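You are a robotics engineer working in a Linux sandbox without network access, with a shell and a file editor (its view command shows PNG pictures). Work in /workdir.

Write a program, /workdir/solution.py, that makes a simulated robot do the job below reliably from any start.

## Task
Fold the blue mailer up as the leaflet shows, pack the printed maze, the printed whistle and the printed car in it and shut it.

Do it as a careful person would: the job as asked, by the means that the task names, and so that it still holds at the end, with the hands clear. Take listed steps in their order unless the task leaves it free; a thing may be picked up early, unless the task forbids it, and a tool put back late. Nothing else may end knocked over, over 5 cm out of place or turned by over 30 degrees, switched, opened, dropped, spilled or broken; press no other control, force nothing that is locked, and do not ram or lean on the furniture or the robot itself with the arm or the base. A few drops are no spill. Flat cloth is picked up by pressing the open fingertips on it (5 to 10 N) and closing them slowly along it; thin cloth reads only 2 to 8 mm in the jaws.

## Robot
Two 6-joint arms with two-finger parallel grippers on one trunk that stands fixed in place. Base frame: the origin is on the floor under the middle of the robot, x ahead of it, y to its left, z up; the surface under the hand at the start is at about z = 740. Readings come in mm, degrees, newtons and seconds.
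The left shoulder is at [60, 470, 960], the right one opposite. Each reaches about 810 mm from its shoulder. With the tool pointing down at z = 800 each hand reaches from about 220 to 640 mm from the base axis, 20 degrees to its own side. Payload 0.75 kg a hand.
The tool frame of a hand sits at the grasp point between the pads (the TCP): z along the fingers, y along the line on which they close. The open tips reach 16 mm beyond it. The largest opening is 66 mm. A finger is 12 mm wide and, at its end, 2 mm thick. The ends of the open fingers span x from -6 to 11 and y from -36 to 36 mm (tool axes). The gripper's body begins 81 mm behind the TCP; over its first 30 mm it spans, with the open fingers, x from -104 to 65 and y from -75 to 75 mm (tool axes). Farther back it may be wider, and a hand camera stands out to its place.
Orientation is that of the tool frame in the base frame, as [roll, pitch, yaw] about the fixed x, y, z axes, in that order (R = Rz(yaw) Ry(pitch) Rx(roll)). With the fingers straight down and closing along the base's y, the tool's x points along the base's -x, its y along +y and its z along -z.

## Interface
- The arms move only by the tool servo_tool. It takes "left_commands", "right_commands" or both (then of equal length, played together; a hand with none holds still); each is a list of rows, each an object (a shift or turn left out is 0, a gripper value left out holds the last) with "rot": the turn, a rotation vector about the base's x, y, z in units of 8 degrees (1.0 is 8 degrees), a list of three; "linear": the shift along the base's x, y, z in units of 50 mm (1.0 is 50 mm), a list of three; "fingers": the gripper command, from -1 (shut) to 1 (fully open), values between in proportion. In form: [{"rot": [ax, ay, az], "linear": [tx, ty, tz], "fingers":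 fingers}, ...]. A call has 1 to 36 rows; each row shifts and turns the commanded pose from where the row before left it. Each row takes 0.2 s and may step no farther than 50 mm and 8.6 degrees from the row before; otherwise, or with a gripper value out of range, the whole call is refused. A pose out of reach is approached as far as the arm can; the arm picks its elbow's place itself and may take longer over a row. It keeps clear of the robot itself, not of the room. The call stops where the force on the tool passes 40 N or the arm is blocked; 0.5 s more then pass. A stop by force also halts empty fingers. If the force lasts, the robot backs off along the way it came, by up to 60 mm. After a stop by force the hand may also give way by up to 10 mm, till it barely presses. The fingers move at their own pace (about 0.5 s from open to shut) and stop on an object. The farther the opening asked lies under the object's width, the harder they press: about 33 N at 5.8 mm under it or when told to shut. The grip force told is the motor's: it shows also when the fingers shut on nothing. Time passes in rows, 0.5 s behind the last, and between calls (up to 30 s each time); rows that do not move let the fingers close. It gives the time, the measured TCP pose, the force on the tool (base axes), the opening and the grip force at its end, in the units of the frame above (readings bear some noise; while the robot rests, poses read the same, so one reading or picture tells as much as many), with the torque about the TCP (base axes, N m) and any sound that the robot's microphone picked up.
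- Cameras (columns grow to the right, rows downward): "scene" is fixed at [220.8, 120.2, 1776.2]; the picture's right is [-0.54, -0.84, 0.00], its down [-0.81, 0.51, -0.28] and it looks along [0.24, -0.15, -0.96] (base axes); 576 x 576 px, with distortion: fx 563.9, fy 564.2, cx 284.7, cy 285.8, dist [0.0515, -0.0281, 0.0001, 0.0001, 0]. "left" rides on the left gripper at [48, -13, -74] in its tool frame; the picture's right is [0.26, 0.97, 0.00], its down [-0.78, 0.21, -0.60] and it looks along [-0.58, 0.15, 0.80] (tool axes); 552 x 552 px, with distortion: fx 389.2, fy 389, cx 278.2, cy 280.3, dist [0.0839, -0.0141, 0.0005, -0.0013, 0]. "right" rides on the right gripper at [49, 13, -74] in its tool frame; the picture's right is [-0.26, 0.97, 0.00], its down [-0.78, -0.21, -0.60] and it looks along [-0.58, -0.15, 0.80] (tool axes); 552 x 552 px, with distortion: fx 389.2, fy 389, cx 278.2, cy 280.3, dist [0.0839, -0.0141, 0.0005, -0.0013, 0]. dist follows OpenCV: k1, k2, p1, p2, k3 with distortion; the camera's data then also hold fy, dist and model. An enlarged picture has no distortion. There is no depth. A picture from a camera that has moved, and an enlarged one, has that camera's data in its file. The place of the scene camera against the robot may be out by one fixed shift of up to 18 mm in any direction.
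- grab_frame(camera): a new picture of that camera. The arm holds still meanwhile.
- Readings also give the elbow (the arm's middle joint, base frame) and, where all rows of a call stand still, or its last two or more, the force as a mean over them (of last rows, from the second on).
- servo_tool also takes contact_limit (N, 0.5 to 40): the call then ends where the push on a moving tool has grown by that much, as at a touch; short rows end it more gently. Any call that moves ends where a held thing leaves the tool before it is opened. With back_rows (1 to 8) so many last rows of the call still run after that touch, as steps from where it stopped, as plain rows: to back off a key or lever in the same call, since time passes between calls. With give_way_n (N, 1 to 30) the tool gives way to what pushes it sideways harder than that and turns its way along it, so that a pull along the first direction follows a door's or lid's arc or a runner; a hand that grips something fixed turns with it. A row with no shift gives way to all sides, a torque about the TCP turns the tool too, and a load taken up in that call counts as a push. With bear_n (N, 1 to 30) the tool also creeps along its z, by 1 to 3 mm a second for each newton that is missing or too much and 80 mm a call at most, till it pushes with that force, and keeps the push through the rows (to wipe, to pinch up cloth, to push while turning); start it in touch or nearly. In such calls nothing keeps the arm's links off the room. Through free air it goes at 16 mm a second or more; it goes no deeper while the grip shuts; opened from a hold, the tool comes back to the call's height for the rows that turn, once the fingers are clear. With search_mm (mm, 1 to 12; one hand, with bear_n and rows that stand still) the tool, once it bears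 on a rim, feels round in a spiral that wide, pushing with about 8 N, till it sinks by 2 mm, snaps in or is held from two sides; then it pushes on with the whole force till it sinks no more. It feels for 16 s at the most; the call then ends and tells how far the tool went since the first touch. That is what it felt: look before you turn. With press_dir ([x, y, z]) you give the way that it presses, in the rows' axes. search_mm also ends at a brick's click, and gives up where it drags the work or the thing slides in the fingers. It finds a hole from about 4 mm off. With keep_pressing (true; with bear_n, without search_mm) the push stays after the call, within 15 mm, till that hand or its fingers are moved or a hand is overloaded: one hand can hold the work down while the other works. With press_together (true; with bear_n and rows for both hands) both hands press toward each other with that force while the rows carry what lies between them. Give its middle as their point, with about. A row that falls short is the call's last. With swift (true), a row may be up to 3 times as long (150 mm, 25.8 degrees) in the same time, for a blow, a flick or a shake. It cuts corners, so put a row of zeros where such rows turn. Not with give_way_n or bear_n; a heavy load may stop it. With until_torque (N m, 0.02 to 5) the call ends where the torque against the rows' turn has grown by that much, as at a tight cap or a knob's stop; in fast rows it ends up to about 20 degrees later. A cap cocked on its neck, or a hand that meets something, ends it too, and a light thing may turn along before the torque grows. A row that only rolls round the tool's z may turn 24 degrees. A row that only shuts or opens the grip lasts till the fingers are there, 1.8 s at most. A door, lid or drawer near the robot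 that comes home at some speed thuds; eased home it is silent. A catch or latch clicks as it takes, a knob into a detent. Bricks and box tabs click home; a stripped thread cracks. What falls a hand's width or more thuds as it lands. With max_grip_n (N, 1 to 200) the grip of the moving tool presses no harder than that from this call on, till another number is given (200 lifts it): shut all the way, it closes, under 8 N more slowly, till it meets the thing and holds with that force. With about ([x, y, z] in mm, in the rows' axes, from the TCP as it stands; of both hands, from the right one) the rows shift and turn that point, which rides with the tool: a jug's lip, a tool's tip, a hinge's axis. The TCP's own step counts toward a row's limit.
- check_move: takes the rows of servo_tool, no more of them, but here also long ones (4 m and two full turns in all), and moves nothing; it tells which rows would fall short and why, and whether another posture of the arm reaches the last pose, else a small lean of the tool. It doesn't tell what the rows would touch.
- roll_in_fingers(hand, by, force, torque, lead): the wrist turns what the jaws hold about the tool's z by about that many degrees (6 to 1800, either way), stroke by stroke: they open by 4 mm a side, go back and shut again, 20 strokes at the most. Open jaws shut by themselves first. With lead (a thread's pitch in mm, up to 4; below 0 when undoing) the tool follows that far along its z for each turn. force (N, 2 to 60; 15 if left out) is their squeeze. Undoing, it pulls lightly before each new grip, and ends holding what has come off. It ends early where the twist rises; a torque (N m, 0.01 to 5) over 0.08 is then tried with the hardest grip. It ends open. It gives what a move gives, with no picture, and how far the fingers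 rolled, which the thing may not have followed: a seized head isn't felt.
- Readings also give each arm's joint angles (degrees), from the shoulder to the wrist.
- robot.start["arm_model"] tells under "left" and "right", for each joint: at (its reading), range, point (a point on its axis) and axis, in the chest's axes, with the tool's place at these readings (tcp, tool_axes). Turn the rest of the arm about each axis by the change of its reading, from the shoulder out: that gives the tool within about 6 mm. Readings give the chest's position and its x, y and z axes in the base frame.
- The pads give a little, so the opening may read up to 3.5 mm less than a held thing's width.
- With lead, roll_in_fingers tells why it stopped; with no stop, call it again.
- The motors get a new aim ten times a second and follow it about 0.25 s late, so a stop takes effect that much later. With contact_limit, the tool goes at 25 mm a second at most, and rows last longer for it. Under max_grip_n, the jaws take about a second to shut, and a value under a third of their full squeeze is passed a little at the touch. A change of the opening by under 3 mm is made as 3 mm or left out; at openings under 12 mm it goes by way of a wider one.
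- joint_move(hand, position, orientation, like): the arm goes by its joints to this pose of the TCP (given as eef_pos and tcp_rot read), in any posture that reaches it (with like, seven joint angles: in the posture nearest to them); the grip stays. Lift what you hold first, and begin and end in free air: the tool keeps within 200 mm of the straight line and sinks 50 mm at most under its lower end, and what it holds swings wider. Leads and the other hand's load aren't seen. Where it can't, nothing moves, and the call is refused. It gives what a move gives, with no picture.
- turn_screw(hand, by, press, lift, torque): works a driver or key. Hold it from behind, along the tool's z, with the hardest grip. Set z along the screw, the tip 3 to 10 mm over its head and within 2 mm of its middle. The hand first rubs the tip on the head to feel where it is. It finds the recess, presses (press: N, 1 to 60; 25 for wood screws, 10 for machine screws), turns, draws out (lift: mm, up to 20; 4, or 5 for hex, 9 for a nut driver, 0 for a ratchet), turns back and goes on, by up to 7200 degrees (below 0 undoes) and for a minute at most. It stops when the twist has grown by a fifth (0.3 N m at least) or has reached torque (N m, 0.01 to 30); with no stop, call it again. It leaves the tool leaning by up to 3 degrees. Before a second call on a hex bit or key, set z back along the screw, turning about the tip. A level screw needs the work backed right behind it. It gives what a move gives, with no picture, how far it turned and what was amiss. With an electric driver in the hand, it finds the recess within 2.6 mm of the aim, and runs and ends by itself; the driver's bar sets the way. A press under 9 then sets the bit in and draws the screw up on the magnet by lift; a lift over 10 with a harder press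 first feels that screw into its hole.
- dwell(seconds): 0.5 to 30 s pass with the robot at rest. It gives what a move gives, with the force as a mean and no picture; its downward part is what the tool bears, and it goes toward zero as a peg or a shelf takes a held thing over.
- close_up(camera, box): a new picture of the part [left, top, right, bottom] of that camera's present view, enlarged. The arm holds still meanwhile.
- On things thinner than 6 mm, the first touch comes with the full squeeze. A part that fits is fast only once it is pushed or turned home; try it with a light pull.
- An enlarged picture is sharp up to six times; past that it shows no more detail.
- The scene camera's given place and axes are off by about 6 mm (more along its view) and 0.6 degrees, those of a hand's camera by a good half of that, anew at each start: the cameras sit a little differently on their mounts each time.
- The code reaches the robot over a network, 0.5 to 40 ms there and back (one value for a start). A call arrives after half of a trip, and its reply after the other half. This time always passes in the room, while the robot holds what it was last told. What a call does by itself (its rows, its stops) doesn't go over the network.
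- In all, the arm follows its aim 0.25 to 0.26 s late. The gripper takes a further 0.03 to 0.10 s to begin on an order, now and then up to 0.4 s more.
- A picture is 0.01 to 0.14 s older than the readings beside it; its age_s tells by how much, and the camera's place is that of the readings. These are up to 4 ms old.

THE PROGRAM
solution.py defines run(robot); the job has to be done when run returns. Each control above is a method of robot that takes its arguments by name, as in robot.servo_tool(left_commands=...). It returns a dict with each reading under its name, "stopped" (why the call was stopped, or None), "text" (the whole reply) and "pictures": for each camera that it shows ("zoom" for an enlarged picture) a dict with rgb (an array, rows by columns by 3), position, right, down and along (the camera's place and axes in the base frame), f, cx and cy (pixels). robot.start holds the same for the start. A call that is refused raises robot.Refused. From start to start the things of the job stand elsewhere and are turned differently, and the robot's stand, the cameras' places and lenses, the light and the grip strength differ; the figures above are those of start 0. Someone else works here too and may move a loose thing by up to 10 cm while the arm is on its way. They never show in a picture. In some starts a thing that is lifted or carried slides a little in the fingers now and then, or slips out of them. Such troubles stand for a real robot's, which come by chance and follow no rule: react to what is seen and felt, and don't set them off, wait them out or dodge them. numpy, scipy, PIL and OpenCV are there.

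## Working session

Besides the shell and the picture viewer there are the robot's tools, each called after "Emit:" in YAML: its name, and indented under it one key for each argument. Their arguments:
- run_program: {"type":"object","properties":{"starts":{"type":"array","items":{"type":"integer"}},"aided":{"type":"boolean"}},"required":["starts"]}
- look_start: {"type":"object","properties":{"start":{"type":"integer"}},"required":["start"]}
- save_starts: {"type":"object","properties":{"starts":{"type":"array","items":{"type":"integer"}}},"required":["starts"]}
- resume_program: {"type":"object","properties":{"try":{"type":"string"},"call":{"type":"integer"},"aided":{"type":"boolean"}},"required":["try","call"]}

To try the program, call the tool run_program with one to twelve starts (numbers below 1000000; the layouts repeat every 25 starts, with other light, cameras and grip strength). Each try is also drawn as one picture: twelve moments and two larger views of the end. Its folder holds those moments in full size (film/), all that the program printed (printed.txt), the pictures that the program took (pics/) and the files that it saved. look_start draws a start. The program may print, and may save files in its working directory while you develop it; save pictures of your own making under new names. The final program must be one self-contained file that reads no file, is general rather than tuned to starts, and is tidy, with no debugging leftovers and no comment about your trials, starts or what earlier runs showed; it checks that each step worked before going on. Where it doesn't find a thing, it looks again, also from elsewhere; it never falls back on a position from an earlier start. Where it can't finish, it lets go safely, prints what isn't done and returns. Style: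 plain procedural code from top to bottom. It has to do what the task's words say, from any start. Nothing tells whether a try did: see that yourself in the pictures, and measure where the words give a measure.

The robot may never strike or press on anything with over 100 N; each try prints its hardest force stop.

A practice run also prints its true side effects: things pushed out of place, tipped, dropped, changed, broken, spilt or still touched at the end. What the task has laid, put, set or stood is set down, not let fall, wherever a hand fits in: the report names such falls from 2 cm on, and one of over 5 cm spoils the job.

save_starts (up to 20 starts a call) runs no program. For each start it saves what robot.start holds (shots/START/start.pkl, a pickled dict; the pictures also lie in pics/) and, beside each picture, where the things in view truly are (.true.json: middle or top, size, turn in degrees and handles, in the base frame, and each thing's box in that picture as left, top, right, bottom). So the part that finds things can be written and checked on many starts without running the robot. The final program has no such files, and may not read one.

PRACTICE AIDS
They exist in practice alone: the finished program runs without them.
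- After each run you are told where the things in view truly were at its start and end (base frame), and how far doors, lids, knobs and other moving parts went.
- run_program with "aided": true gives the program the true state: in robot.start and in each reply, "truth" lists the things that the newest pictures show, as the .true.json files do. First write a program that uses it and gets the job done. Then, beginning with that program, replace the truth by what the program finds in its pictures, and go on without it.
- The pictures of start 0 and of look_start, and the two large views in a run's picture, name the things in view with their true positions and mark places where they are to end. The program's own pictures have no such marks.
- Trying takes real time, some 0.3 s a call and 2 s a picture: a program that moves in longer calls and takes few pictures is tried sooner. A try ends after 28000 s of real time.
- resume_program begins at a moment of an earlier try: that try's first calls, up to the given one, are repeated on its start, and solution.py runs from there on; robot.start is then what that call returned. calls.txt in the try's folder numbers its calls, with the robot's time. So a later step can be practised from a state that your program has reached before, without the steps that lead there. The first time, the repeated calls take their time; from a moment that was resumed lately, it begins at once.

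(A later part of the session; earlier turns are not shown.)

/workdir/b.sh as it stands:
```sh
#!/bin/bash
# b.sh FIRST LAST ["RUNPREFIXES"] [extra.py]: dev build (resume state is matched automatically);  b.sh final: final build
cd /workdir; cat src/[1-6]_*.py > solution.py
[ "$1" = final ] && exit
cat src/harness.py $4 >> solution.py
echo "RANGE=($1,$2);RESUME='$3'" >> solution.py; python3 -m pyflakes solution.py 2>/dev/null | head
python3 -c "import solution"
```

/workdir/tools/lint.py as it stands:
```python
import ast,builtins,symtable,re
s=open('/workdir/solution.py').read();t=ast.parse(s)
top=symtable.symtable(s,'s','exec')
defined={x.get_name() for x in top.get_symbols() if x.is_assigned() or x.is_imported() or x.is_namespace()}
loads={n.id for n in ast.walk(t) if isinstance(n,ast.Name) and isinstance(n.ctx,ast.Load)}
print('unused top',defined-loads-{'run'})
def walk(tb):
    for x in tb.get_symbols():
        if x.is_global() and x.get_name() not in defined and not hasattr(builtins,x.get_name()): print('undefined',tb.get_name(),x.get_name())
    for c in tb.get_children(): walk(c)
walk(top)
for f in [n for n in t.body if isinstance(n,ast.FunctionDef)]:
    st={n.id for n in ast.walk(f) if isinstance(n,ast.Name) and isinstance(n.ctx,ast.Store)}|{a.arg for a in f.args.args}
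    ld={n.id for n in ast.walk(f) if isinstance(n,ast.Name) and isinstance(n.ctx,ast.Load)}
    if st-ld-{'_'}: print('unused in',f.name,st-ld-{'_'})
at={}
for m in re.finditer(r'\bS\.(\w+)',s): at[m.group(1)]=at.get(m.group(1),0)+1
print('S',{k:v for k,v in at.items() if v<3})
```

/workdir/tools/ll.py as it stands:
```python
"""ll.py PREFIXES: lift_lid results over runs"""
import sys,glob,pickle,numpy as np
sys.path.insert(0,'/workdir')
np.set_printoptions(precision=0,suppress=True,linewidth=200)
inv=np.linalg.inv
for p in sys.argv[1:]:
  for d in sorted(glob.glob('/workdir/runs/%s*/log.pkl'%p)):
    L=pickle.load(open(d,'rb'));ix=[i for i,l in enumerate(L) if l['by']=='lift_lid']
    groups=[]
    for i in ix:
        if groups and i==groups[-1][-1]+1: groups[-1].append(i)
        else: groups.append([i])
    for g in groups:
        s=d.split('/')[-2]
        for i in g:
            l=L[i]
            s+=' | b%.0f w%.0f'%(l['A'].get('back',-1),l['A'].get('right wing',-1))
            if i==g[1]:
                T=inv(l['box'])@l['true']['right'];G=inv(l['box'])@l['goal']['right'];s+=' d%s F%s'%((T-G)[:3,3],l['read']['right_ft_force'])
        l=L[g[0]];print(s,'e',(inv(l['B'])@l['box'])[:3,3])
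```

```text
truly, at the start (base frame, mm): blue mailer middle [328.0, -47.0, 741.0], turned -56.0 degrees; printed maze middle [327.0, 223.0, 748.0], turned -163.0 degrees; blue mailer inside top [332.0, -45.0, 743.0], turned -56.0 degrees; printed whistle middle [565.0, 237.0, 748.0], turned -79.0 degrees; printed car middle [494.0, 227.0, 749.0], turned 174.0 degrees; transfer tape middle [285.0, 330.0, 750.0], turned -99.0 degrees; blue mailer left lid wing middle [421.0, 142.0, 741.0], turned to 0.0 degrees (shut 90.0, open 0.0); blue mailer front wall middle [253.0, -98.0, 741.0], turned to 0.0 degrees (shut 90.0, open 0.0); blue mailer left front ear middle [189.0, -1.0, 741.0], turned to -0.0 degrees (shut 90.0, open 0.0); blue mailer left outer wall middle [258.0, 58.0, 741.0], turned to -0.0 degrees (shut 90.0, open 0.0); blue mailer tuck flap middle [551.0, 102.0, 741.0], turned to -0.0 degrees (shut 90.0, open 0.0); blue mailer left back ear middle [339.0, 100.0, 741.0], turned to 0.0 degrees (shut 90.0, open 0.0); blue mailer back wall middle [405.0, 4.0, 741.0], turned to -0.0 degrees (shut 90.0, open 0.0); blue mailer left wall top middle [238.0, 87.0, 741.0], turned to 0.0 degrees (shut 90.0, open 0.0); blue mailer right front ear middle [318.0, -194.0, 741.0], turned to -0.0 degrees (shut 90.0, open 0.0); blue mailer lid middle [479.0, 54.0, 741.0], turned to -0.0 degrees (shut 90.0, open 0.0)
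truly, at the end (base frame, mm): blue mailer middle [394.0, -106.0, 742.0], turned -91.0 degrees; printed maze middle [532.0, 347.0, 748.0], turned -155.0 degrees; blue mailer inside top [398.0, -106.0, 743.0], turned -91.0 degrees; printed whistle middle [565.0, 237.0, 748.0], turned -79.0 degrees; printed car middle [455.0, 347.0, 749.0], turned -154.0 degrees; blue mailer right front ear middle [302.0, -221.0, 742.0], turned to 0.0 degrees (shut 90.0, open 0.0); blue mailer right inner wall middle [391.0, -303.0, 742.0], turned to -0.0 degrees (shut 90.0, open 0.0); blue mailer right wall top middle [391.0, -268.0, 742.0], turned to 0.5 degrees (shut 90.0, open 0.0); blue mailer right outer wall middle [392.0, -232.0, 741.0], turned to -0.0 degrees (shut 90.0, open 0.0); transfer tape middle [285.0, 330.0, 750.0], turned -99.0 degrees; blue mailer right back ear middle [475.0, -223.0, 761.0], turned to 0.0 degrees (shut 90.0, open 0.0); blue mailer front wall middle [302.0, -104.0, 742.0], turned to 0.1 degrees (shut 90.0, open 0.0); blue mailer right lid wing middle [541.0, -211.0, 827.0], turned to 29.3 degrees (shut 90.0, open 0.0); blue mailer back wall middle [478.0, -107.0, 762.0], turned to 38.6 degrees (shut 90.0, open 0.0); blue mailer lid middle [549.0, -108.0, 817.0], turned to -0.8 degrees (shut 90.0, open 0.0); blue mailer left inner wall middle [396.0, 91.0, 742.0], turned to -0.0 degrees (shut 90.0, open 0.0)
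truly, parts that move: blue mailer left lid wing turns from 90 (shut) to 0 (open) degrees: 0 at the start, 0 to 0.4 on the way, 0.4 at the end; blue mailer front wall turns from 90 (shut) to 0 (open) degrees: 0 at the start, 0 to 0.1 on the way, 0.1 at the end; blue mailer left front ear turns from 90 (shut) to 0 (open) degrees: -0 at the start, -0 to -0 on the way, 0 at the end; blue mailer left outer wall turns from 90 (shut) to 0 (open) degrees: -0 at the start, -0 to -0 on the way, -0 at the end; blue mailer tuck flap turns from 90 (shut) to 0 (open) degrees: -0 at the start, -0 to 0.2 on the way, 0.2 at the end; blue mailer left back ear turns from 90 (shut) to 0 (open) degrees: 0 at the start, -0.1 to 0.2 on the way, 0.2 at the end; blue mailer back wall turns from 90 (shut) to 0 (open) degrees: -0 at the start, -0.1 to 85.6 on the way, 38.6 at the end; blue mailer left wall top turns from 90 (shut) to 0 (open) degrees: 0 at the start, 0 to 0.5 on the way, 0.5 at the end
ok

start 46: the program ran to its end; ended at 359 s after 182 calls; force stops 0; side effects: none; picture: runs/111_start46/film.png
truly, at the start (base frame, mm): blue mailer middle [345.0, -199.0, 741.0], turned -68.0 degrees; printed maze middle [426.0, 281.0, 748.0], turned -150.0 degrees; blue mailer inside top [349.0, -198.0, 743.0], turned -68.0 degrees; printed whistle middle [535.0, 118.0, 748.0], turned -75.0 degrees; printed car middle [519.0, 197.0, 749.0], turned 172.0 degrees; blue mailer back wall middle [430.0, -165.0, 741.0], turned to -0.0 degrees (shut 90.0, open 0.0); blue mailer front wall middle [260.0, -233.0, 741.0], turned to 0.0 degrees (shut 90.0, open 0.0); blue mailer right back ear middle [472.0, -274.0, 741.0], turned to 0.0 degrees (shut 90.0, open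 0.0); blue mailer right outer wall middle [392.0, -316.0, 741.0], turned to -0.0 degrees (shut 90.0, open 0.0); transfer tape middle [285.0, 230.0, 750.0], turned -99.0 degrees; blue mailer left back ear middle [386.0, -58.0, 741.0], turned to 0.0 degrees (shut 90.0, open 0.0); blue mailer left outer wall middle [298.0, -82.0, 741.0], turned to -0.0 degrees (shut 90.0, open 0.0); blue mailer lid middle [514.0, -132.0, 741.0], turned to -0.0 degrees (shut 90.0, open 0.0); blue mailer right wall top middle [405.0, -350.0, 741.0], turned to 0.0 degrees (shut 90.0, open 0.0); blue mailer left wall top middle [285.0, -49.0, 741.0], turned to 0.0 degrees (shut 90.0, open 0.0); blue mailer right front ear middle [304.0, -341.0, 741.0], turned to -0.0 degrees (shut 90.0, open 0.0)
truly, at the end (base frame, mm): blue mailer middle [397.0, -100.0, 742.0], turned -90.0 degrees; printed maze middle [531.0, 351.0, 748.0], turned -155.0 degrees; blue mailer inside top [401.0, -100.0, 743.0], turned -90.0 degrees; printed whistle middle [393.0, 338.0, 748.0], turned -32.0 degrees; printed car middle [452.0, 350.0, 749.0], turned -154.0 degrees; blue mailer right inner wall middle [396.0, -298.0, 742.0], turned to 0.0 degrees (shut 90.0, open 0.0); blue mailer right front ear middle [306.0, -216.0, 742.0], turned to 0.1 degrees (shut 90.0, open 0.0); blue mailer right wall top middle [396.0, -262.0, 742.0], turned to 0.7 degrees (shut 90.0, open 0.0); blue mailer right outer wall middle [396.0, -226.0, 742.0], turned to -0.0 degrees (shut 90.0, open 0.0); blue mailer right back ear middle [480.0, -217.0, 761.0], turned to 0.0 degrees (shut 90.0, open 0.0); transfer tape middle [285.0, 230.0, 750.0], turned -99.0 degrees; blue mailer front wall middle [306.0, -100.0, 742.0], turned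 to 0.1 degrees (shut 90.0, open 0.0); blue mailer right lid wing middle [544.0, -204.0, 827.0], turned to 28.2 degrees (shut 90.0, open 0.0); blue mailer back wall middle [481.0, -101.0, 762.0], turned to 39.1 degrees (shut 90.0, open 0.0); blue mailer lid middle [551.0, -101.0, 818.0], turned to -0.8 degrees (shut 90.0, open 0.0); blue mailer left inner wall middle [398.0, 97.0, 742.0], turned to -0.0 degrees (shut 90.0, open 0.0)
truly, parts that move: blue mailer back wall turns from 90 (shut) to 0 (open) degrees: -0 at the start, -0.1 to 86.3 on the way, 39.1 at the end; blue mailer front wall turns from 90 (shut) to 0 (open) degrees: 0 at the start, 0 to 0.1 on the way, 0.1 at the end; blue mailer right back ear turns from 90 (shut) to 0 (open) degrees: 0 at the start, -0.1 to 0 on the way, 0 at the end; blue mailer right outer wall turns from 90 (shut) to 0 (open) degrees: -0 at the start, -0.1 to 0.1 on the way, -0 at the end; blue mailer left back ear turns from 90 (shut) to 0 (open) degrees: 0 at the start, -0.1 to 0.2 on the way, 0.2 at the end; blue mailer left outer wall turns from 90 (shut) to 0 (open) degrees: -0 at the start, -0.1 to -0 on the way, -0 at the end; blue mailer lid turns from 90 (shut) to 0 (open) degrees: -0 at the start, -0.8 to 8 on the way, -0.8 at the end; blue mailer right wall top turns from 90 (shut) to 0 (open) degrees: 0 at the start, 0 to 0.8 on the way, 0.7 at the end
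ok
```

```bash
cd /workdir && python3 tools/ll.py 111 | sed 's/F\[[^]]*\]//' | cut -c1-200; grep -h "STOP\|SETBACK\|LOST\|GIVEUP\|UNREACH\|close.*lift_lid" runs/111*/out.txt | cut -c1-160 | head -30; for d in runs/111*; do grep -A2 "lift_lid$" $d/out.txt | grep see | awk '{printf "%s ",$4}'; echo; done
```

```text
111_start15 | b0 w29 | b0 w29 d[-1.  1. -2.]  | b0 w29 | b12 w33 | b84 w30 | b86 w30 | b44 w30 e [ 1. -0.  0.]
111_start17 | b-0 w30 | b-0 w30 d[-1.  3.  1.]  | b-0 w30 | b12 w33 | b84 w31 | b86 w31 | b44 w30 e [ 3. -3.  0.]
111_start18 | b-0 w29 | b-0 w29 d[1. 0. 1.]  | b-0 w29 | b11 w32 | b84 w30 | b86 w30 | b44 w30 e [5. 5. 0.]
111_start19 | b-0 w24 | b-0 w24 d[ 1.  0. -0.]  | b-0 w24 | b11 w31 | b84 w26 | b86 w26 | b44 w26 e [-1. -2.  0.]
111_start26 | b-0 w27 | b-0 w27 d[0. 1. 0.]  | b-0 w27 | b11 w32 | b83 w28 | b86 w28 | b43 w28 e [ 0. -2.  0.]
111_start29 | b-0 w26 | b-0 w26 d[2. 0. 0.]  | b-0 w26 | b11 w31 | b85 w28 | b86 w28 | b44 w27 e [2. 3. 0.]
111_start3 | b-0 w22 | b-0 w22 d[ 0.  0. -1.]  | b-0 w22 | b12 w27 | b84 w24 | b86 w24 | b44 w24 e [-3. -1.  0.]
111_start33 | b-0 w29 | b-0 w29 d[-0.  2.  0.]  | b-0 w29 | b11 w31 | b85 w30 | b87 w30 | b44 w30 e [8. 0. 0.]
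111_start46 | b-0 w28 | b-0 w28 d[1. 1. 2.]  | b-0 w28 | b12 w32 | b84 w29 | b86 w29 | b44 w29 e [-2.  2.  0.]
111_start5 | b-0 w28 | b-0 w28 d[ 2.  2. -1.]  | b-0 w28 | b11 w31 | b84 w29 | b86 w29 | b44 w28 e [7. 1. 0.]
    SETBACK 67 set_aside the whistle is not in the fingers
302,-100,0.6 303,-99,1.8 
300,-105,1.7 300,-105,2.5 
300,-105,0.1 299,-104,1.1 
295,-98,-0.8 294,-97,0.0 
300,-104,0.1 300,-104,0.9 
300,-108,2.6 300,-107,3.9 
302,-103,1.2 303,-102,1.7 
302,-105,2.5 303,-104,2.9 
302,-106,1.6 303,-105,2.9 
300,-101,2.1 301,-100,2.9 
```

```bash
cd /workdir && f=$(grep -l "not in the fingers" runs/111*/out.txt); echo $f; sed -n '3,22p' $f | cut -c1-170; sed -n '/^def pick/,/^def /p;/^def check_grip/,/^def /p;/^def set_aside/,/^def /p' src/5_toys.py; sed -n '1,30p' runs/111_start18/out.txt | cut -c1-120
```

```text
runs/111_start17/out.txt
== step 1 call 42 t 103 real 70
42 set_aside car
   46 car [498. 165.] 42 [24. 53.] [494.0, 166.0, 749.0] -137.0 0
   59 car [454. 351.] 25 [24. 52.] [450.0, 351.0, 749.0] -155.0 0
59 set_aside whistle
   61 whistle [565. 138.] -75 [24. 50.] [561.0, 127.0, 748.0] -91.0 0
    SETBACK 67 set_aside the whistle is not in the fingers
67 recover
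69 set_aside whistle
   73 whistle [519. 172.] -68 [25. 51.] [516.0, 161.0, 748.0] -85.0 0
   86 whistle [382. 347.] -2 [25. 52.] [390.0, 344.0, 748.0] -19.0 0
86 set_aside maze
   88 maze [359. 222.] 174 [48. 48.] [355.0, 224.0, 748.0] 174.0 0
   101 maze [536. 350.] 115 [48. 48.] [532.0, 350.0, 748.0] -155.0 0
== step 2 call 102 t 213 real 123
   106 see 0.93 315,-74,-32.9 e3,0,0.2
106 drag
   125 see 0.96 303,-97,-2.9 e3,-2,0.3
125 drag
   144 see 0.97 299,-104,1.5 e3,-2,0.2
def check_grip(name):
    if opening('left') < 10:
        raise Setback(f'the {name} is not in the fingers')


def set_down(name, tips, approach):
def set_aside(name):
    """Move a toy to a free waiting spot, turned for packing."""
    toy = find_toy(name)
    if is_waiting(name):
        return
    spots = [spot for spot in WAITING_SPOTS
             if all(norm(other.place - spot) > 68 for key, other in S.toys.items() if key != name)]
    for heading, lean in grips(name, toy, (0, 20, -20, -35, -45), (0, 25, -25, 50, -50) if name == 'whistle' else [0]):
        start = toy_grip(toy.place, heading, lean)
        turns = (25 - toy.heading + np.arange(-720, 721, 90 if name == 'maze' else 180))
        for spot, twist in ((spot, twist) for spot in spots for twist in sorted(turns, key=abs)[:2]):
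            end = toy_grip(spot, heading + twist, lean)
            way = [toy_grip(toy.place + share * (spot - toy.place), heading + share * twist, lean)
                   for share in np.linspace(0, 1, 16)]
            if is_free([up(tips, 32) for tips in way] + [end], toy.place[0]):
                take(name, start)
                go('left', [up(tips, 32) for tips in way[1:]], 20)
                set_down(name, end, up(end, 55))
                find_toy(name)
                return
    raise Setback(f'no way to move the {name}')


def is_free(way, far=0):
== step 0 call 2 t 3 real 1
  cal misfit 0.63 [8, 4] [ 0.6 -0.1 -0.1 -1.6 -0.2 -1.7] [-1.9 -1.1  1.5  6.  -1.7  0.8]
  cal misfit 0.73 [8, 8] [ 0.1 -0.1  0.  -1.5 -0.2 -1.8] [-2.2 -0.3  0.1  6.2 -1.2  0.5]
== step 1 call 94 t 231 real 166
94 set_aside car
   98 car [496. 232.] 174 [24. 52.] [494.0, 227.0, 749.0] 174.0 0
   111 car [458. 352.] 25 [25. 53.] [455.0, 347.0, 749.0] -154.0 0
111 set_aside maze
   113 maze [329. 226.] 107 [48. 48.] [327.0, 223.0, 748.0] -163.0 0
   126 maze [534. 351.] 115 [48. 48.] [532.0, 347.0, 748.0] -155.0 0
== step 2 call 127 t 288 real 193
   131 see 0.90 334,-43,33.9 e7,1,0.1
131 drag
   150 see 0.93 308,-94,8.3 e5,5,0.6
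150 drag
   169 see 0.95 300,-104,0.1 e5,6,0.3
== step 3 call 169 t 356 real 234
169 pry_wing
   181 see 0.94 300,-104,0.1 e5,6,0.2
   194 see 0.85 298,-108,0.6 e3,2,0.6 wingR=30(29)
194 lift_lid
   207 see 0.94 300,-105,0.1 e5,5,0.1
   219 see 0.86 299,-104,1.1 e3,5,0.4 back=43
219 drag
   240 see 0.87 401,-101,-0.7 e7,5,0.1 back=39 wingR=35(29)
== step 4 call 240 t 514 real 327
```

```bash
cd /workdir && ./b.sh final && python3 tools/lint.py; python3 -m pyflakes solution.py; cp solution.py sol_112.py; diff sol_103.py sol_112.py; python3 -c "print([41989+1051*k for k in range(12)])"
```

```text
unused top set()
S {}
1149c1149,1152
<     """Reach under the raised wing and bend the back wall half way up, so that the lid clears the leaflet."""
---
>     """Reach under the raised wing and bend the back wall half way up, so that the lid clears the leaflet.
> 
>     The fingertip skims the table as far as the wing's crease: lifting farther out only bends the wing.
>     """
1151,1155c1154,1166
<     fly('right', behind_lid(0, 165, slope=33, offset=50), OPEN)
<     go('right', [behind_lid(0, 160, slope=33, offset=10)], 12)
<     go('right', [behind_lid(angle, w, slope=slope, offset=offset) for angle, w, slope, offset in (
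<         (0, 135, 33, 8), (0, 115, 33, 7), (4, 105, 33, 0), (8, 95, 33, -3), (14, 85, 28, -6))], 4)
<     go('right', [behind_lid(angle, 75) for angle in sweep(14, 90, 5)], 10)
---
>     start, table = max(S.angles['back'] - 6, 0), 0
> 
>     def place(angle, w, offset=5):
>         return up(behind_lid(start + angle, w, slope=33, offset=offset), table)
> 
>     fly('right', place(0, 165, 50), OPEN)
>     go('right', [place(0, 155, 10)], 12)
>     if start == 0:
>         go('right', [place(0, 155, 2.5)], 3)
>         stay('right', push=-5 * Z)
>         table = settle('right', -Z)
>     go('right', [place(angle, w) for angle, w in ((0, 153), (0, 91), (2, 86), (6, 82), (14, 79))], 4)
>     go('right', [behind_lid(angle, 78) for angle in sweep(start + 16, 90, 5)], 10)
1157c1168
<     go('right', [behind_lid(angle, 75) for angle in (75, 60, 45)] + [behind_lid(43, 180)], 12)
---
>     go('right', [behind_lid(angle, 78) for angle in (75, 60, 45)] + [behind_lid(43, 180)], 12)
1180a1192
>     S.angles['right wing'] = min(S.angles['right wing'], 26)  # it has been pressed back against the table
1790c1802
<          {'back': (0, 70), 'right wing': (-5, 45)}, tries=12)
---
>          {'back': (0, 70), 'right wing': (-5, 70)}, tries=12)
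[41989, 43040, 44091, 45142, 46193, 47244, 48295, 49346, 50397, 51448, 52499, 53550]
python3.13: No module named pyflakes
```

Emit:
run_program:
  starts: [41989,43040,44091,45142,46193,47244,48295,49346,50397,51448,52499,53550]

```text
start 41989: the program ran to its end; ended at 1621 s after 691 calls; force stops 1, the hardest at 40 N; side effects: none; picture: runs/112_start41989/film.png
truly, at the start (base frame, mm): blue mailer middle [301.0, -44.0, 741.0], turned -58.0 degrees; printed maze middle [458.0, 281.0, 748.0], turned 153.0 degrees; blue mailer inside top [304.0, -42.0, 743.0], turned -58.0 degrees; printed whistle middle [576.0, 109.0, 748.0], turned -70.0 degrees; printed car middle [580.0, 188.0, 749.0], turned -157.0 degrees; blue mailer back wall middle [378.0, 4.0, 741.0], turned to -0.0 degrees (shut 90.0, open 0.0); blue mailer right outer wall middle [367.0, -151.0, 741.0], turned to -0.0 degrees (shut 90.0, open 0.0); blue mailer right back ear middle [438.0, -96.0, 741.0], turned to 0.0 degrees (shut 90.0, open 0.0); blue mailer right wall top middle [386.0, -182.0, 741.0], turned to 0.0 degrees (shut 90.0, open 0.0); blue mailer front wall middle [223.0, -92.0, 741.0], turned to 0.0 degrees (shut 90.0, open 0.0); transfer tape middle [285.0, 230.0, 750.0], turned -99.0 degrees; blue mailer right front ear middle [285.0, -191.0, 741.0], turned to -0.0 degrees (shut 90.0, open 0.0); blue mailer right inner wall middle [404.0, -212.0, 741.0], turned to 0.0 degrees (shut 90.0, open 0.0); blue mailer lid middle [455.0, 51.0, 741.0], turned to -0.0 degrees (shut 90.0, open 0.0); blue mailer right lid wing middle [511.0, -39.0, 741.0], turned to 0.0 degrees (shut 90.0, open 0.0); blue mailer left lid wing middle [399.0, 142.0, 741.0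], turned to 0.0 degrees (shut 90.0, open 0.0)
truly, at the end (base frame, mm): blue mailer middle [392.0, -15.0, 741.0], turned -92.0 degrees; printed maze middle [408.0, -13.0, 751.0], turned 87.0 degrees; blue mailer inside top [396.0, -15.0, 743.0], turned -92.0 degrees; printed whistle middle [413.0, 34.0, 751.0], turned -17.0 degrees; printed car middle [408.0, -67.0, 752.0], turned 178.0 degrees; transfer tape middle [285.0, 230.0, 750.0], turned -99.0 degrees; blue mailer right wall top middle [389.0, -105.0, 806.0], turned to 91.0 degrees (shut 90.0, open 0.0); blue mailer right outer wall middle [389.0, -109.0, 774.0], turned to 89.6 degrees (shut 90.0, open 0.0); blue mailer right inner wall middle [389.0, -102.0, 774.0], turned to 88.3 degrees (shut 90.0, open 0.0); blue mailer left wall top middle [394.0, 75.0, 806.0], turned to 92.7 degrees (shut 90.0, open 0.0); blue mailer right lid wing middle [390.0, -94.0, 780.0], turned to 97.4 degrees (shut 90.0, open 0.0); blue mailer left outer wall middle [394.0, 78.0, 774.0], turned to 89.6 degrees (shut 90.0, open 0.0); blue mailer left front ear middle [361.0, 76.0, 773.0], turned to 89.5 degrees (shut 90.0, open 0.0); blue mailer left inner wall middle [394.0, 71.0, 774.0], turned to 86.7 degrees (shut 90.0, open 0.0); blue mailer left lid wing middle [395.0, 64.0, 780.0], turned to 97.7 degrees (shut 90.0, open 0.0); blue mailer lid middle [392.0, -15.0, 804.0], turned to 91.2 degrees (shut 90.0, open 0.0)
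truly, parts that move: blue mailer back wall turns from 90 (shut) to 0 (open) degrees: -0 at the start, -0.1 to 139.2 on the way, 91.1 at the end; blue mailer right outer wall turns from 90 (shut) to 0 (open) degrees: -0 at the start, -0.1 to 90.4 on the way, 89.6 at the end; blue mailer right back ear turns from 90 (shut) to 0 (open) degrees: 0 at the start, -20.3 to 155.6 on the way, 89.5 at the end; blue mailer right wall top turns from 90 (shut) to 0 (open) degrees: 0 at the start, 0 to 99.4 on the way, 91 at the end; blue mailer front wall turns from 90 (shut) to 0 (open) degrees: 0 at the start, 0 to 149.1 on the way, 89.3 at the end; blue mailer right front ear turns from 90 (shut) to 0 (open) degrees: -0 at the start, -31.1 to 148.5 on the way, 89.5 at the end; blue mailer right inner wall turns from 90 (shut) to 0 (open) degrees: 0 at the start, -0.1 to 109.9 on the way, 88.3 at the end; blue mailer lid turns from 90 (shut) to 0 (open) degrees: -0 at the start, -4 to 91.2 on the way, 91.2 at the end
The mailer is folded, packed and shut.

start 43040: the program ran to its end; ended at 1500 s after 643 calls; force stops 0; side effects: none; picture: runs/112_start43040/film.png
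truly, at the start (base frame, mm): blue mailer middle [304.0, -137.0, 741.0], turned -89.0 degrees; printed maze middle [382.0, 263.0, 748.0], turned -157.0 degrees; blue mailer inside top [308.0, -137.0, 743.0], turned -89.0 degrees; printed whistle middle [569.0, 77.0, 748.0], turned -37.0 degrees; printed car middle [356.0, 168.0, 749.0], turned -134.0 degrees; blue mailer back wall middle [396.0, -136.0, 741.0], turned to -0.0 degrees (shut 90.0, open 0.0); blue mailer front wall middle [213.0, -139.0, 741.0], turned to 0.0 degrees (shut 90.0, open 0.0); blue mailer right outer wall middle [306.0, -263.0, 741.0], turned to -0.0 degrees (shut 90.0, open 0.0); blue mailer right back ear middle [396.0, -252.0, 741.0], turned to 0.0 degrees (shut 90.0, open 0.0); blue mailer left outer wall middle [302.0, -11.0, 741.0], turned to -0.0 degrees (shut 90.0, open 0.0); blue mailer left back ear middle [392.0, -19.0, 741.0], turned to 0.0 degrees (shut 90.0, open 0.0); blue mailer left inner wall middle [301.0, 60.0, 741.0], turned to 0.0 degrees (shut 90.0, open 0.0); blue mailer lid middle [485.0, -134.0, 741.0], turned to -0.0 degrees (shut 90.0, open 0.0); blue mailer right wall top middle [307.0, -299.0, 741.0], turned to 0.0 degrees (shut 90.0, open 0.0); blue mailer right front ear middle [216.0, -255.0, 741.0], turned to -0.0 degrees (shut 90.0, open 0.0); blue mailer left front ear middle [212.0, -22.0, 741.0], turned to -0.0 degrees (shut 90.0, open 0.0)
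truly, at the end (base frame, mm): blue mailer middle [395.0, -17.0, 741.0], turned -91.0 degrees; printed maze middle [408.0, -13.0, 751.0], turned 179.0 degrees; blue mailer inside top [399.0, -17.0, 743.0], turned -91.0 degrees; printed whistle middle [414.0, 36.0, 751.0], turned -19.0 degrees; printed car middle [409.0, -69.0, 752.0], turned 180.0 degrees; transfer tape middle [235.0, 280.0, 750.0], turned -99.0 degrees; blue mailer right wall top middle [394.0, -107.0, 806.0], turned to 91.3 degrees (shut 90.0, open 0.0); blue mailer right outer wall middle [394.0, -110.0, 774.0], turned to 89.6 degrees (shut 90.0, open 0.0); blue mailer right inner wall middle [394.0, -103.0, 774.0], turned to 88.1 degrees (shut 90.0, open 0.0); blue mailer right lid wing middle [394.0, -96.0, 780.0], turned to 96.4 degrees (shut 90.0, open 0.0); blue mailer left wall top middle [396.0, 74.0, 806.0], turned to 93.7 degrees (shut 90.0, open 0.0); blue mailer left outer wall middle [396.0, 77.0, 774.0], turned to 89.6 degrees (shut 90.0, open 0.0); blue mailer left front ear middle [363.0, 74.0, 773.0], turned to 89.5 degrees (shut 90.0, open 0.0); blue mailer left inner wall middle [396.0, 70.0, 774.0], turned to 85.7 degrees (shut 90.0, open 0.0); blue mailer left lid wing middle [396.0, 62.0, 780.0], turned to 97.4 degrees (shut 90.0, open 0.0); blue mailer lid middle [395.0, -17.0, 804.0], turned to 91.2 degrees (shut 90.0, open 0.0)
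truly, parts that move: blue mailer back wall turns from 90 (shut) to 0 (open) degrees: -0 at the start, -0.1 to 139.4 on the way, 91.1 at the end; blue mailer front wall turns from 90 (shut) to 0 (open) degrees: 0 at the start, 0 to 148.6 on the way, 89.2 at the end; blue mailer right outer wall turns from 90 (shut) to 0 (open) degrees: -0 at the start, -0.1 to 90.4 on the way, 89.6 at the end; blue mailer right back ear turns from 90 (shut) to 0 (open) degrees: 0 at the start, -22.3 to 156.4 on the way, 89.5 at the end; blue mailer left outer wall turns from 90 (shut) to 0 (open) degrees: -0 at the start, -0.2 to 90.4 on the way, 89.6 at the end; blue mailer left back ear turns from 90 (shut) to 0 (open) degrees: 0 at the start, -22.3 to 153 on the way, 89.5 at the end; blue mailer left inner wall turns from 90 (shut) to 0 (open) degrees: 0 at the start, 0 to 109.5 on the way, 85.7 at the end; blue mailer lid turns from 90 (shut) to 0 (open) degrees: -0 at the start, -4 to 91.2 on the way, 91.2 at the end
The mailer is folded, packed and shut.

start 44091: the program ran to its end; ended at 1513 s after 643 calls; force stops 0; side effects: none; picture: runs/112_start44091/film.png
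truly, at the start (base frame, mm): blue mailer middle [300.0, -108.0, 741.0], turned -109.0 degrees; printed maze middle [412.0, 267.0, 748.0], turned 175.0 degrees; blue mailer inside top [304.0, -109.0, 743.0], turned -109.0 degrees; printed whistle middle [535.0, 63.0, 748.0], turned -101.0 degrees; printed car middle [570.0, 200.0, 749.0], turned -147.0 degrees; transfer tape middle [285.0, 230.0, 750.0], turned -99.0 degrees; blue mailer left inner wall middle [363.0, 79.0, 741.0], turned to 0.0 degrees (shut 90.0, open 0.0); blue mailer front wall middle [213.0, -78.0, 741.0], turned to 0.0 degrees (shut 90.0, open 0.0); blue mailer left wall top middle [352.0, 46.0, 741.0], turned to 0.0 degrees (shut 90.0, open 0.0); blue mailer left outer wall middle [340.0, 12.0, 741.0], turned to -0.0 degrees (shut 90.0, open 0.0); blue mailer back wall middle [387.0, -137.0, 741.0], turned to -0.0 degrees (shut 90.0, open 0.0); blue mailer left front ear middle [252.0, 32.0, 741.0], turned to -0.0 degrees (shut 90.0, open 0.0); blue mailer right outer wall middle [259.0, -227.0, 741.0], turned to -0.0 degrees (shut 90.0, open 0.0); blue mailer right front ear middle [177.0, -189.0, 741.0], turned to -0.0 degrees (shut 90.0, open 0.0); blue mailer left back ear middle [422.0, -27.0, 741.0], turned to 0.0 degrees (shut 90.0, open 0.0); blue mailer right back ear middle [348.0, -247.0, 741.0], turned to 0.0 degrees (shut 90.0, open 0.0)
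truly, at the end (base frame, mm): blue mailer middle [393.0, -15.0, 741.0], turned -89.0 degrees; printed maze middle [408.0, -11.0, 751.0], turned -180.0 degrees; blue mailer inside top [397.0, -15.0, 743.0], turned -89.0 degrees; printed whistle middle [402.0, 43.0, 751.0], turned 164.0 degrees; printed car middle [408.0, -67.0, 752.0], turned -178.0 degrees; transfer tape middle [285.0, 230.0, 750.0], turned -99.0 degrees; blue mailer right wall top middle [394.0, -105.0, 806.0], turned to 92.2 degrees (shut 90.0, open 0.0); blue mailer right outer wall middle [395.0, -108.0, 774.0], turned to 89.6 degrees (shut 90.0, open 0.0); blue mailer right inner wall middle [394.0, -101.0, 774.0], turned to 87.1 degrees (shut 90.0, open 0.0); blue mailer right lid wing middle [395.0, -94.0, 780.0], turned to 95.5 degrees (shut 90.0, open 0.0); blue mailer left wall top middle [392.0, 76.0, 807.0], turned to 87.0 degrees (shut 90.0, open 0.0); blue mailer left outer wall middle [392.0, 79.0, 774.0], turned to 89.6 degrees (shut 90.0, open 0.0); blue mailer left front ear middle [359.0, 75.0, 773.0], turned to 89.5 degrees (shut 90.0, open 0.0); blue mailer left inner wall middle [392.0, 72.0, 775.0], turned to 92.4 degrees (shut 90.0, open 0.0); blue mailer left lid wing middle [393.0, 64.0, 780.0], turned to 97.8 degrees (shut 90.0, open 0.0); blue mailer lid middle [394.0, -15.0, 804.0], turned to 91.2 degrees (shut 90.0, open 0.0)
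truly, parts that move: blue mailer left inner wall turns from 90 (shut) to 0 (open) degrees: 0 at the start, 0 to 110.5 on the way, 92.4 at the end; blue mailer front wall turns from 90 (shut) to 0 (open) degrees: 0 at the start, 0 to 148.7 on the way, 89.3 at the end; blue mailer left wall top turns from 90 (shut) to 0 (open) degrees: 0 at the start, -0.3 to 99.4 on the way, 87 at the end; blue mailer left outer wall turns from 90 (shut) to 0 (open) degrees: -0 at the start, -0.2 to 90.4 on the way, 89.6 at the end; blue mailer back wall turns from 90 (shut) to 0 (open) degrees: -0 at the start, -0.1 to 139.6 on the way, 91.1 at the end; blue mailer left front ear turns from 90 (shut) to 0 (open) degrees: -0 at the start, -28.9 to 152 on the way, 89.5 at the end; blue mailer right outer wall turns from 90 (shut) to 0 (open) degrees: -0 at the start, -0.1 to 90.4 on the way, 89.6 at the end; blue mailer right front ear turns from 90 (shut) to 0 (open) degrees: -0 at the start, -28.9 to 154.8 on the way, 89.5 at the end
The mailer is folded, packed and shut.

start 45142: the program ran to its end; ended at 1531 s after 658 calls; force stops 0; side effects: none; picture: runs/112_start45142/film.png
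truly, at the start (base frame, mm): blue mailer middle [312.0, -73.0, 741.0], turned -123.0 degrees; printed maze middle [355.0, 224.0, 748.0], turned 174.0 degrees; blue mailer inside top [316.0, -75.0, 743.0], turned -123.0 degrees; printed whistle middle [561.0, 127.0, 748.0], turned -91.0 degrees; printed car middle [494.0, 166.0, 749.0], turned -137.0 degrees; blue mailer back wall middle [389.0, -123.0, 741.0], turned to -0.0 degrees (shut 90.0, open 0.0); transfer tape middle [285.0, 230.0, 750.0], turned -99.0 degrees; blue mailer front wall middle [236.0, -23.0, 741.0], turned to 0.0 degrees (shut 90.0, open 0.0); blue mailer left back ear middle [451.0, -25.0, 741.0], turned to 0.0 degrees (shut 90.0, open 0.0); blue mailer right back ear middle [324.0, -219.0, 741.0], turned to 0.0 degrees (shut 90.0, open 0.0); blue mailer left outer wall middle [381.0, 33.0, 741.0], turned to -0.0 degrees (shut 90.0, open 0.0); blue mailer right outer wall middle [243.0, -178.0, 741.0], turned to -0.0 degrees (shut 90.0, open 0.0); blue mailer lid middle [464.0, -172.0, 741.0], turned to -0.0 degrees (shut 90.0, open 0.0); blue mailer left wall top middle [401.0, 63.0, 741.0], turned to 0.0 degrees (shut 90.0, open 0.0); blue mailer right wall top middle [224.0, -208.0, 741.0], turned to 0.0 degrees (shut 90.0, open 0.0); blue mailer left front ear middle [300.0, 74.0, 741.0], turned to -0.0 degrees (shut 90.0, open 0.0)
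truly, at the end (base frame, mm): blue mailer middle [389.0, -11.0, 741.0], turned -91.0 degrees; printed maze middle [407.0, -9.0, 751.0], turned 179.0 degrees; blue mailer inside top [393.0, -11.0, 743.0], turned -91.0 degrees; printed whistle middle [410.0, 41.0, 751.0], turned -19.0 degrees; printed car middle [408.0, -64.0, 752.0], turned -179.0 degrees; transfer tape middle [285.0, 230.0, 750.0], turned -99.0 degrees; blue mailer right wall top middle [388.0, -101.0, 806.0], turned to 92.3 degrees (shut 90.0, open 0.0); blue mailer right outer wall middle [388.0, -105.0, 774.0], turned to 89.6 degrees (shut 90.0, open 0.0); blue mailer right inner wall middle [388.0, -98.0, 774.0], turned to 87.0 degrees (shut 90.0, open 0.0); blue mailer right lid wing middle [389.0, -89.0, 780.0], turned to 98.9 degrees (shut 90.0, open 0.0); blue mailer left wall top middle [390.0, 79.0, 807.0], turned to 88.8 degrees (shut 90.0, open 0.0); blue mailer left outer wall middle [390.0, 82.0, 774.0], turned to 89.6 degrees (shut 90.0, open 0.0); blue mailer left front ear middle [357.0, 79.0, 773.0], turned to 89.5 degrees (shut 90.0, open 0.0); blue mailer left inner wall middle [390.0, 75.0, 775.0], turned to 90.6 degrees (shut 90.0, open 0.0); blue mailer left lid wing middle [391.0, 68.0, 780.0], turned to 96.9 degrees (shut 90.0, open 0.0); blue mailer lid middle [390.0, -11.0, 804.0], turned to 91.5 degrees (shut 90.0, open 0.0)
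truly, parts that move: blue mailer back wall turns from 90 (shut) to 0 (open) degrees: -0 at the start, -0.1 to 139.8 on the way, 90.8 at the end; blue mailer front wall turns from 90 (shut) to 0 (open) degrees: 0 at the start, 0 to 149.3 on the way, 89.4 at the end; blue mailer left back ear turns from 90 (shut) to 0 (open) degrees: 0 at the start, -23.5 to 153.3 on the way, 90 at the end; blue mailer right back ear turns from 90 (shut) to 0 (open) degrees: 0 at the start, -23.5 to 153.2 on the way, 89.5 at the end; blue mailer left outer wall turns from 90 (shut) to 0 (open) degrees: -0 at the start, -0.2 to 90.4 on the way, 89.6 at the end; blue mailer right outer wall turns from 90 (shut) to 0 (open) degrees: -0 at the start, -0.1 to 90.4 on the way, 89.6 at the end; blue mailer lid turns from 90 (shut) to 0 (open) degrees: -0 at the start, -3.8 to 91.5 on the way, 91.5 at the end; blue mailer left wall top turns from 90 (shut) to 0 (open) degrees: 0 at the start, -0.3 to 99.4 on the way, 88.8 at the end
The mailer is folded, packed and shut.

start 46193: the program ran to its end; ended at 1592 s after 675 calls; force stops 1, the hardest at 40 N; side effects: none; picture: runs/112_start46193/film.png
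truly, at the start (base frame, mm): blue mailer middle [328.0, -47.0, 741.0], turned -56.0 degrees; printed maze middle [327.0, 223.0, 748.0], turned -163.0 degrees; blue mailer inside top [332.0, -45.0, 743.0], turned -56.0 degrees; printed whistle middle [565.0, 237.0, 748.0], turned -79.0 degrees; printed car middle [494.0, 226.0, 749.0], turned 174.0 degrees; transfer tape middle [285.0, 330.0, 750.0], turned -99.0 degrees; blue mailer left lid wing middle [421.0, 142.0, 741.0], turned to 0.0 degrees (shut 90.0, open 0.0); blue mailer back wall middle [405.0, 4.0, 741.0], turned to -0.0 degrees (shut 90.0, open 0.0); blue mailer front wall middle [253.0, -98.0, 741.0], turned to 0.0 degrees (shut 90.0, open 0.0); blue mailer right outer wall middle [398.0, -152.0, 741.0], turned to -0.0 degrees (shut 90.0, open 0.0); blue mailer right back ear middle [468.0, -94.0, 741.0], turned to 0.0 degrees (shut 90.0, open 0.0); blue mailer left back ear middle [339.0, 100.0, 741.0], turned to 0.0 degrees (shut 90.0, open 0.0); blue mailer left outer wall middle [258.0, 58.0, 741.0], turned to -0.0 degrees (shut 90.0, open 0.0); blue mailer right front ear middle [318.0, -194.0, 741.0], turned to -0.0 degrees (shut 90.0, open 0.0); blue mailer right wall top middle [418.0, -182.0, 741.0], turned to 0.0 degrees (shut 90.0, open 0.0); blue mailer left front ear middle [189.0, -1.0, 741.0], turned to -0.0 degrees (shut 90.0, open 0.0)
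truly, at the end (base frame, mm): blue mailer middle [388.0, -23.0, 741.0], turned -91.0 degrees; printed maze middle [405.0, -17.0, 751.0], turned 178.0 degrees; blue mailer inside top [392.0, -23.0, 743.0], turned -91.0 degrees; printed whistle middle [408.0, 30.0, 751.0], turned -17.0 degrees; printed car middle [404.0, -74.0, 752.0], turned -180.0 degrees; transfer tape middle [285.0, 330.0, 750.0], turned -99.0 degrees; blue mailer right wall top middle [386.0, -114.0, 806.0], turned to 91.7 degrees (shut 90.0, open 0.0); blue mailer right outer wall middle [386.0, -117.0, 774.0], turned to 89.6 degrees (shut 90.0, open 0.0); blue mailer right inner wall middle [386.0, -110.0, 774.0], turned to 87.7 degrees (shut 90.0, open 0.0); blue mailer right lid wing middle [387.0, -102.0, 780.0], turned to 98.0 degrees (shut 90.0, open 0.0); blue mailer left wall top middle [390.0, 67.0, 807.0], turned to 85.7 degrees (shut 90.0, open 0.0); blue mailer left outer wall middle [390.0, 70.0, 774.0], turned to 89.6 degrees (shut 90.0, open 0.0); blue mailer left front ear middle [357.0, 67.0, 773.0], turned to 89.5 degrees (shut 90.0, open 0.0); blue mailer left inner wall middle [390.0, 63.0, 775.0], turned to 93.7 degrees (shut 90.0, open 0.0); blue mailer left lid wing middle [390.0, 56.0, 780.0], turned to 97.1 degrees (shut 90.0, open 0.0); blue mailer lid middle [388.0, -23.0, 804.0], turned to 91.3 degrees (shut 90.0, open 0.0)
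truly, parts that move: blue mailer left lid wing turns from 90 (shut) to 0 (open) degrees: 0 at the start, 0 to 162.2 on the way, 97.1 at the end; blue mailer back wall turns from 90 (shut) to 0 (open) degrees: -0 at the start, -0.1 to 92.3 on the way, 91.1 at the end; blue mailer front wall turns from 90 (shut) to 0 (open) degrees: 0 at the start, 0 to 149.1 on the way, 89.3 at the end; blue mailer right outer wall turns from 90 (shut) to 0 (open) degrees: -0 at the start, -0.1 to 90.4 on the way, 89.6 at the end; blue mailer right back ear turns from 90 (shut) to 0 (open) degrees: 0 at the start, -24.2 to 149.8 on the way, 89.5 at the end; blue mailer left back ear turns from 90 (shut) to 0 (open) degrees: 0 at the start, -24.2 to 150.8 on the way, 89.5 at the end; blue mailer left outer wall turns from 90 (shut) to 0 (open) degrees: -0 at the start, -0.2 to 90.4 on the way, 89.6 at the end; blue mailer right front ear turns from 90 (shut) to 0 (open) degrees: -0 at the start, -31 to 150.3 on the way, 89.5 at the end
The mailer is folded, packed and shut.

start 47244: the program ran to its end; ended at 1539 s after 653 calls; force stops 0; side effects: none; picture: runs/112_start47244/film.png
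truly, at the start (base frame, mm): blue mailer middle [338.0, -56.0, 741.0], turned -121.0 degrees; printed maze middle [452.0, 262.0, 748.0], turned 177.0 degrees; blue mailer inside top [341.0, -58.0, 743.0], turned -121.0 degrees; printed whistle middle [570.0, 56.0, 748.0], turned -108.0 degrees; printed car middle [566.0, 221.0, 749.0], turned 163.0 degrees; blue mailer front wall middle [259.0, -9.0, 741.0], turned to 0.0 degrees (shut 90.0, open 0.0); blue mailer right outer wall middle [274.0, -164.0, 741.0], turned to -0.0 degrees (shut 90.0, open 0.0); blue mailer right front ear middle [201.0, -110.0, 741.0], turned to -0.0 degrees (shut 90.0, open 0.0); blue mailer right wall top middle [255.0, -195.0, 741.0], turned to 0.0 degrees (shut 90.0, open 0.0); transfer tape middle [285.0, 230.0, 750.0], turned -99.0 degrees; blue mailer back wall middle [417.0, -102.0, 741.0], turned to -0.0 degrees (shut 90.0, open 0.0); blue mailer right back ear middle [356.0, -202.0, 741.0], turned to 0.0 degrees (shut 90.0, open 0.0); blue mailer right inner wall middle [237.0, -225.0, 741.0], turned to 0.0 degrees (shut 90.0, open 0.0); blue mailer left inner wall middle [438.0, 114.0, 741.0], turned to 0.0 degrees (shut 90.0, open 0.0); blue mailer left front ear middle [319.0, 90.0, 741.0], turned to -0.0 degrees (shut 90.0, open 0.0); blue mailer left wall top middle [420.0, 84.0, 741.0], turned to 0.0 degrees (shut 90.0, open 0.0)
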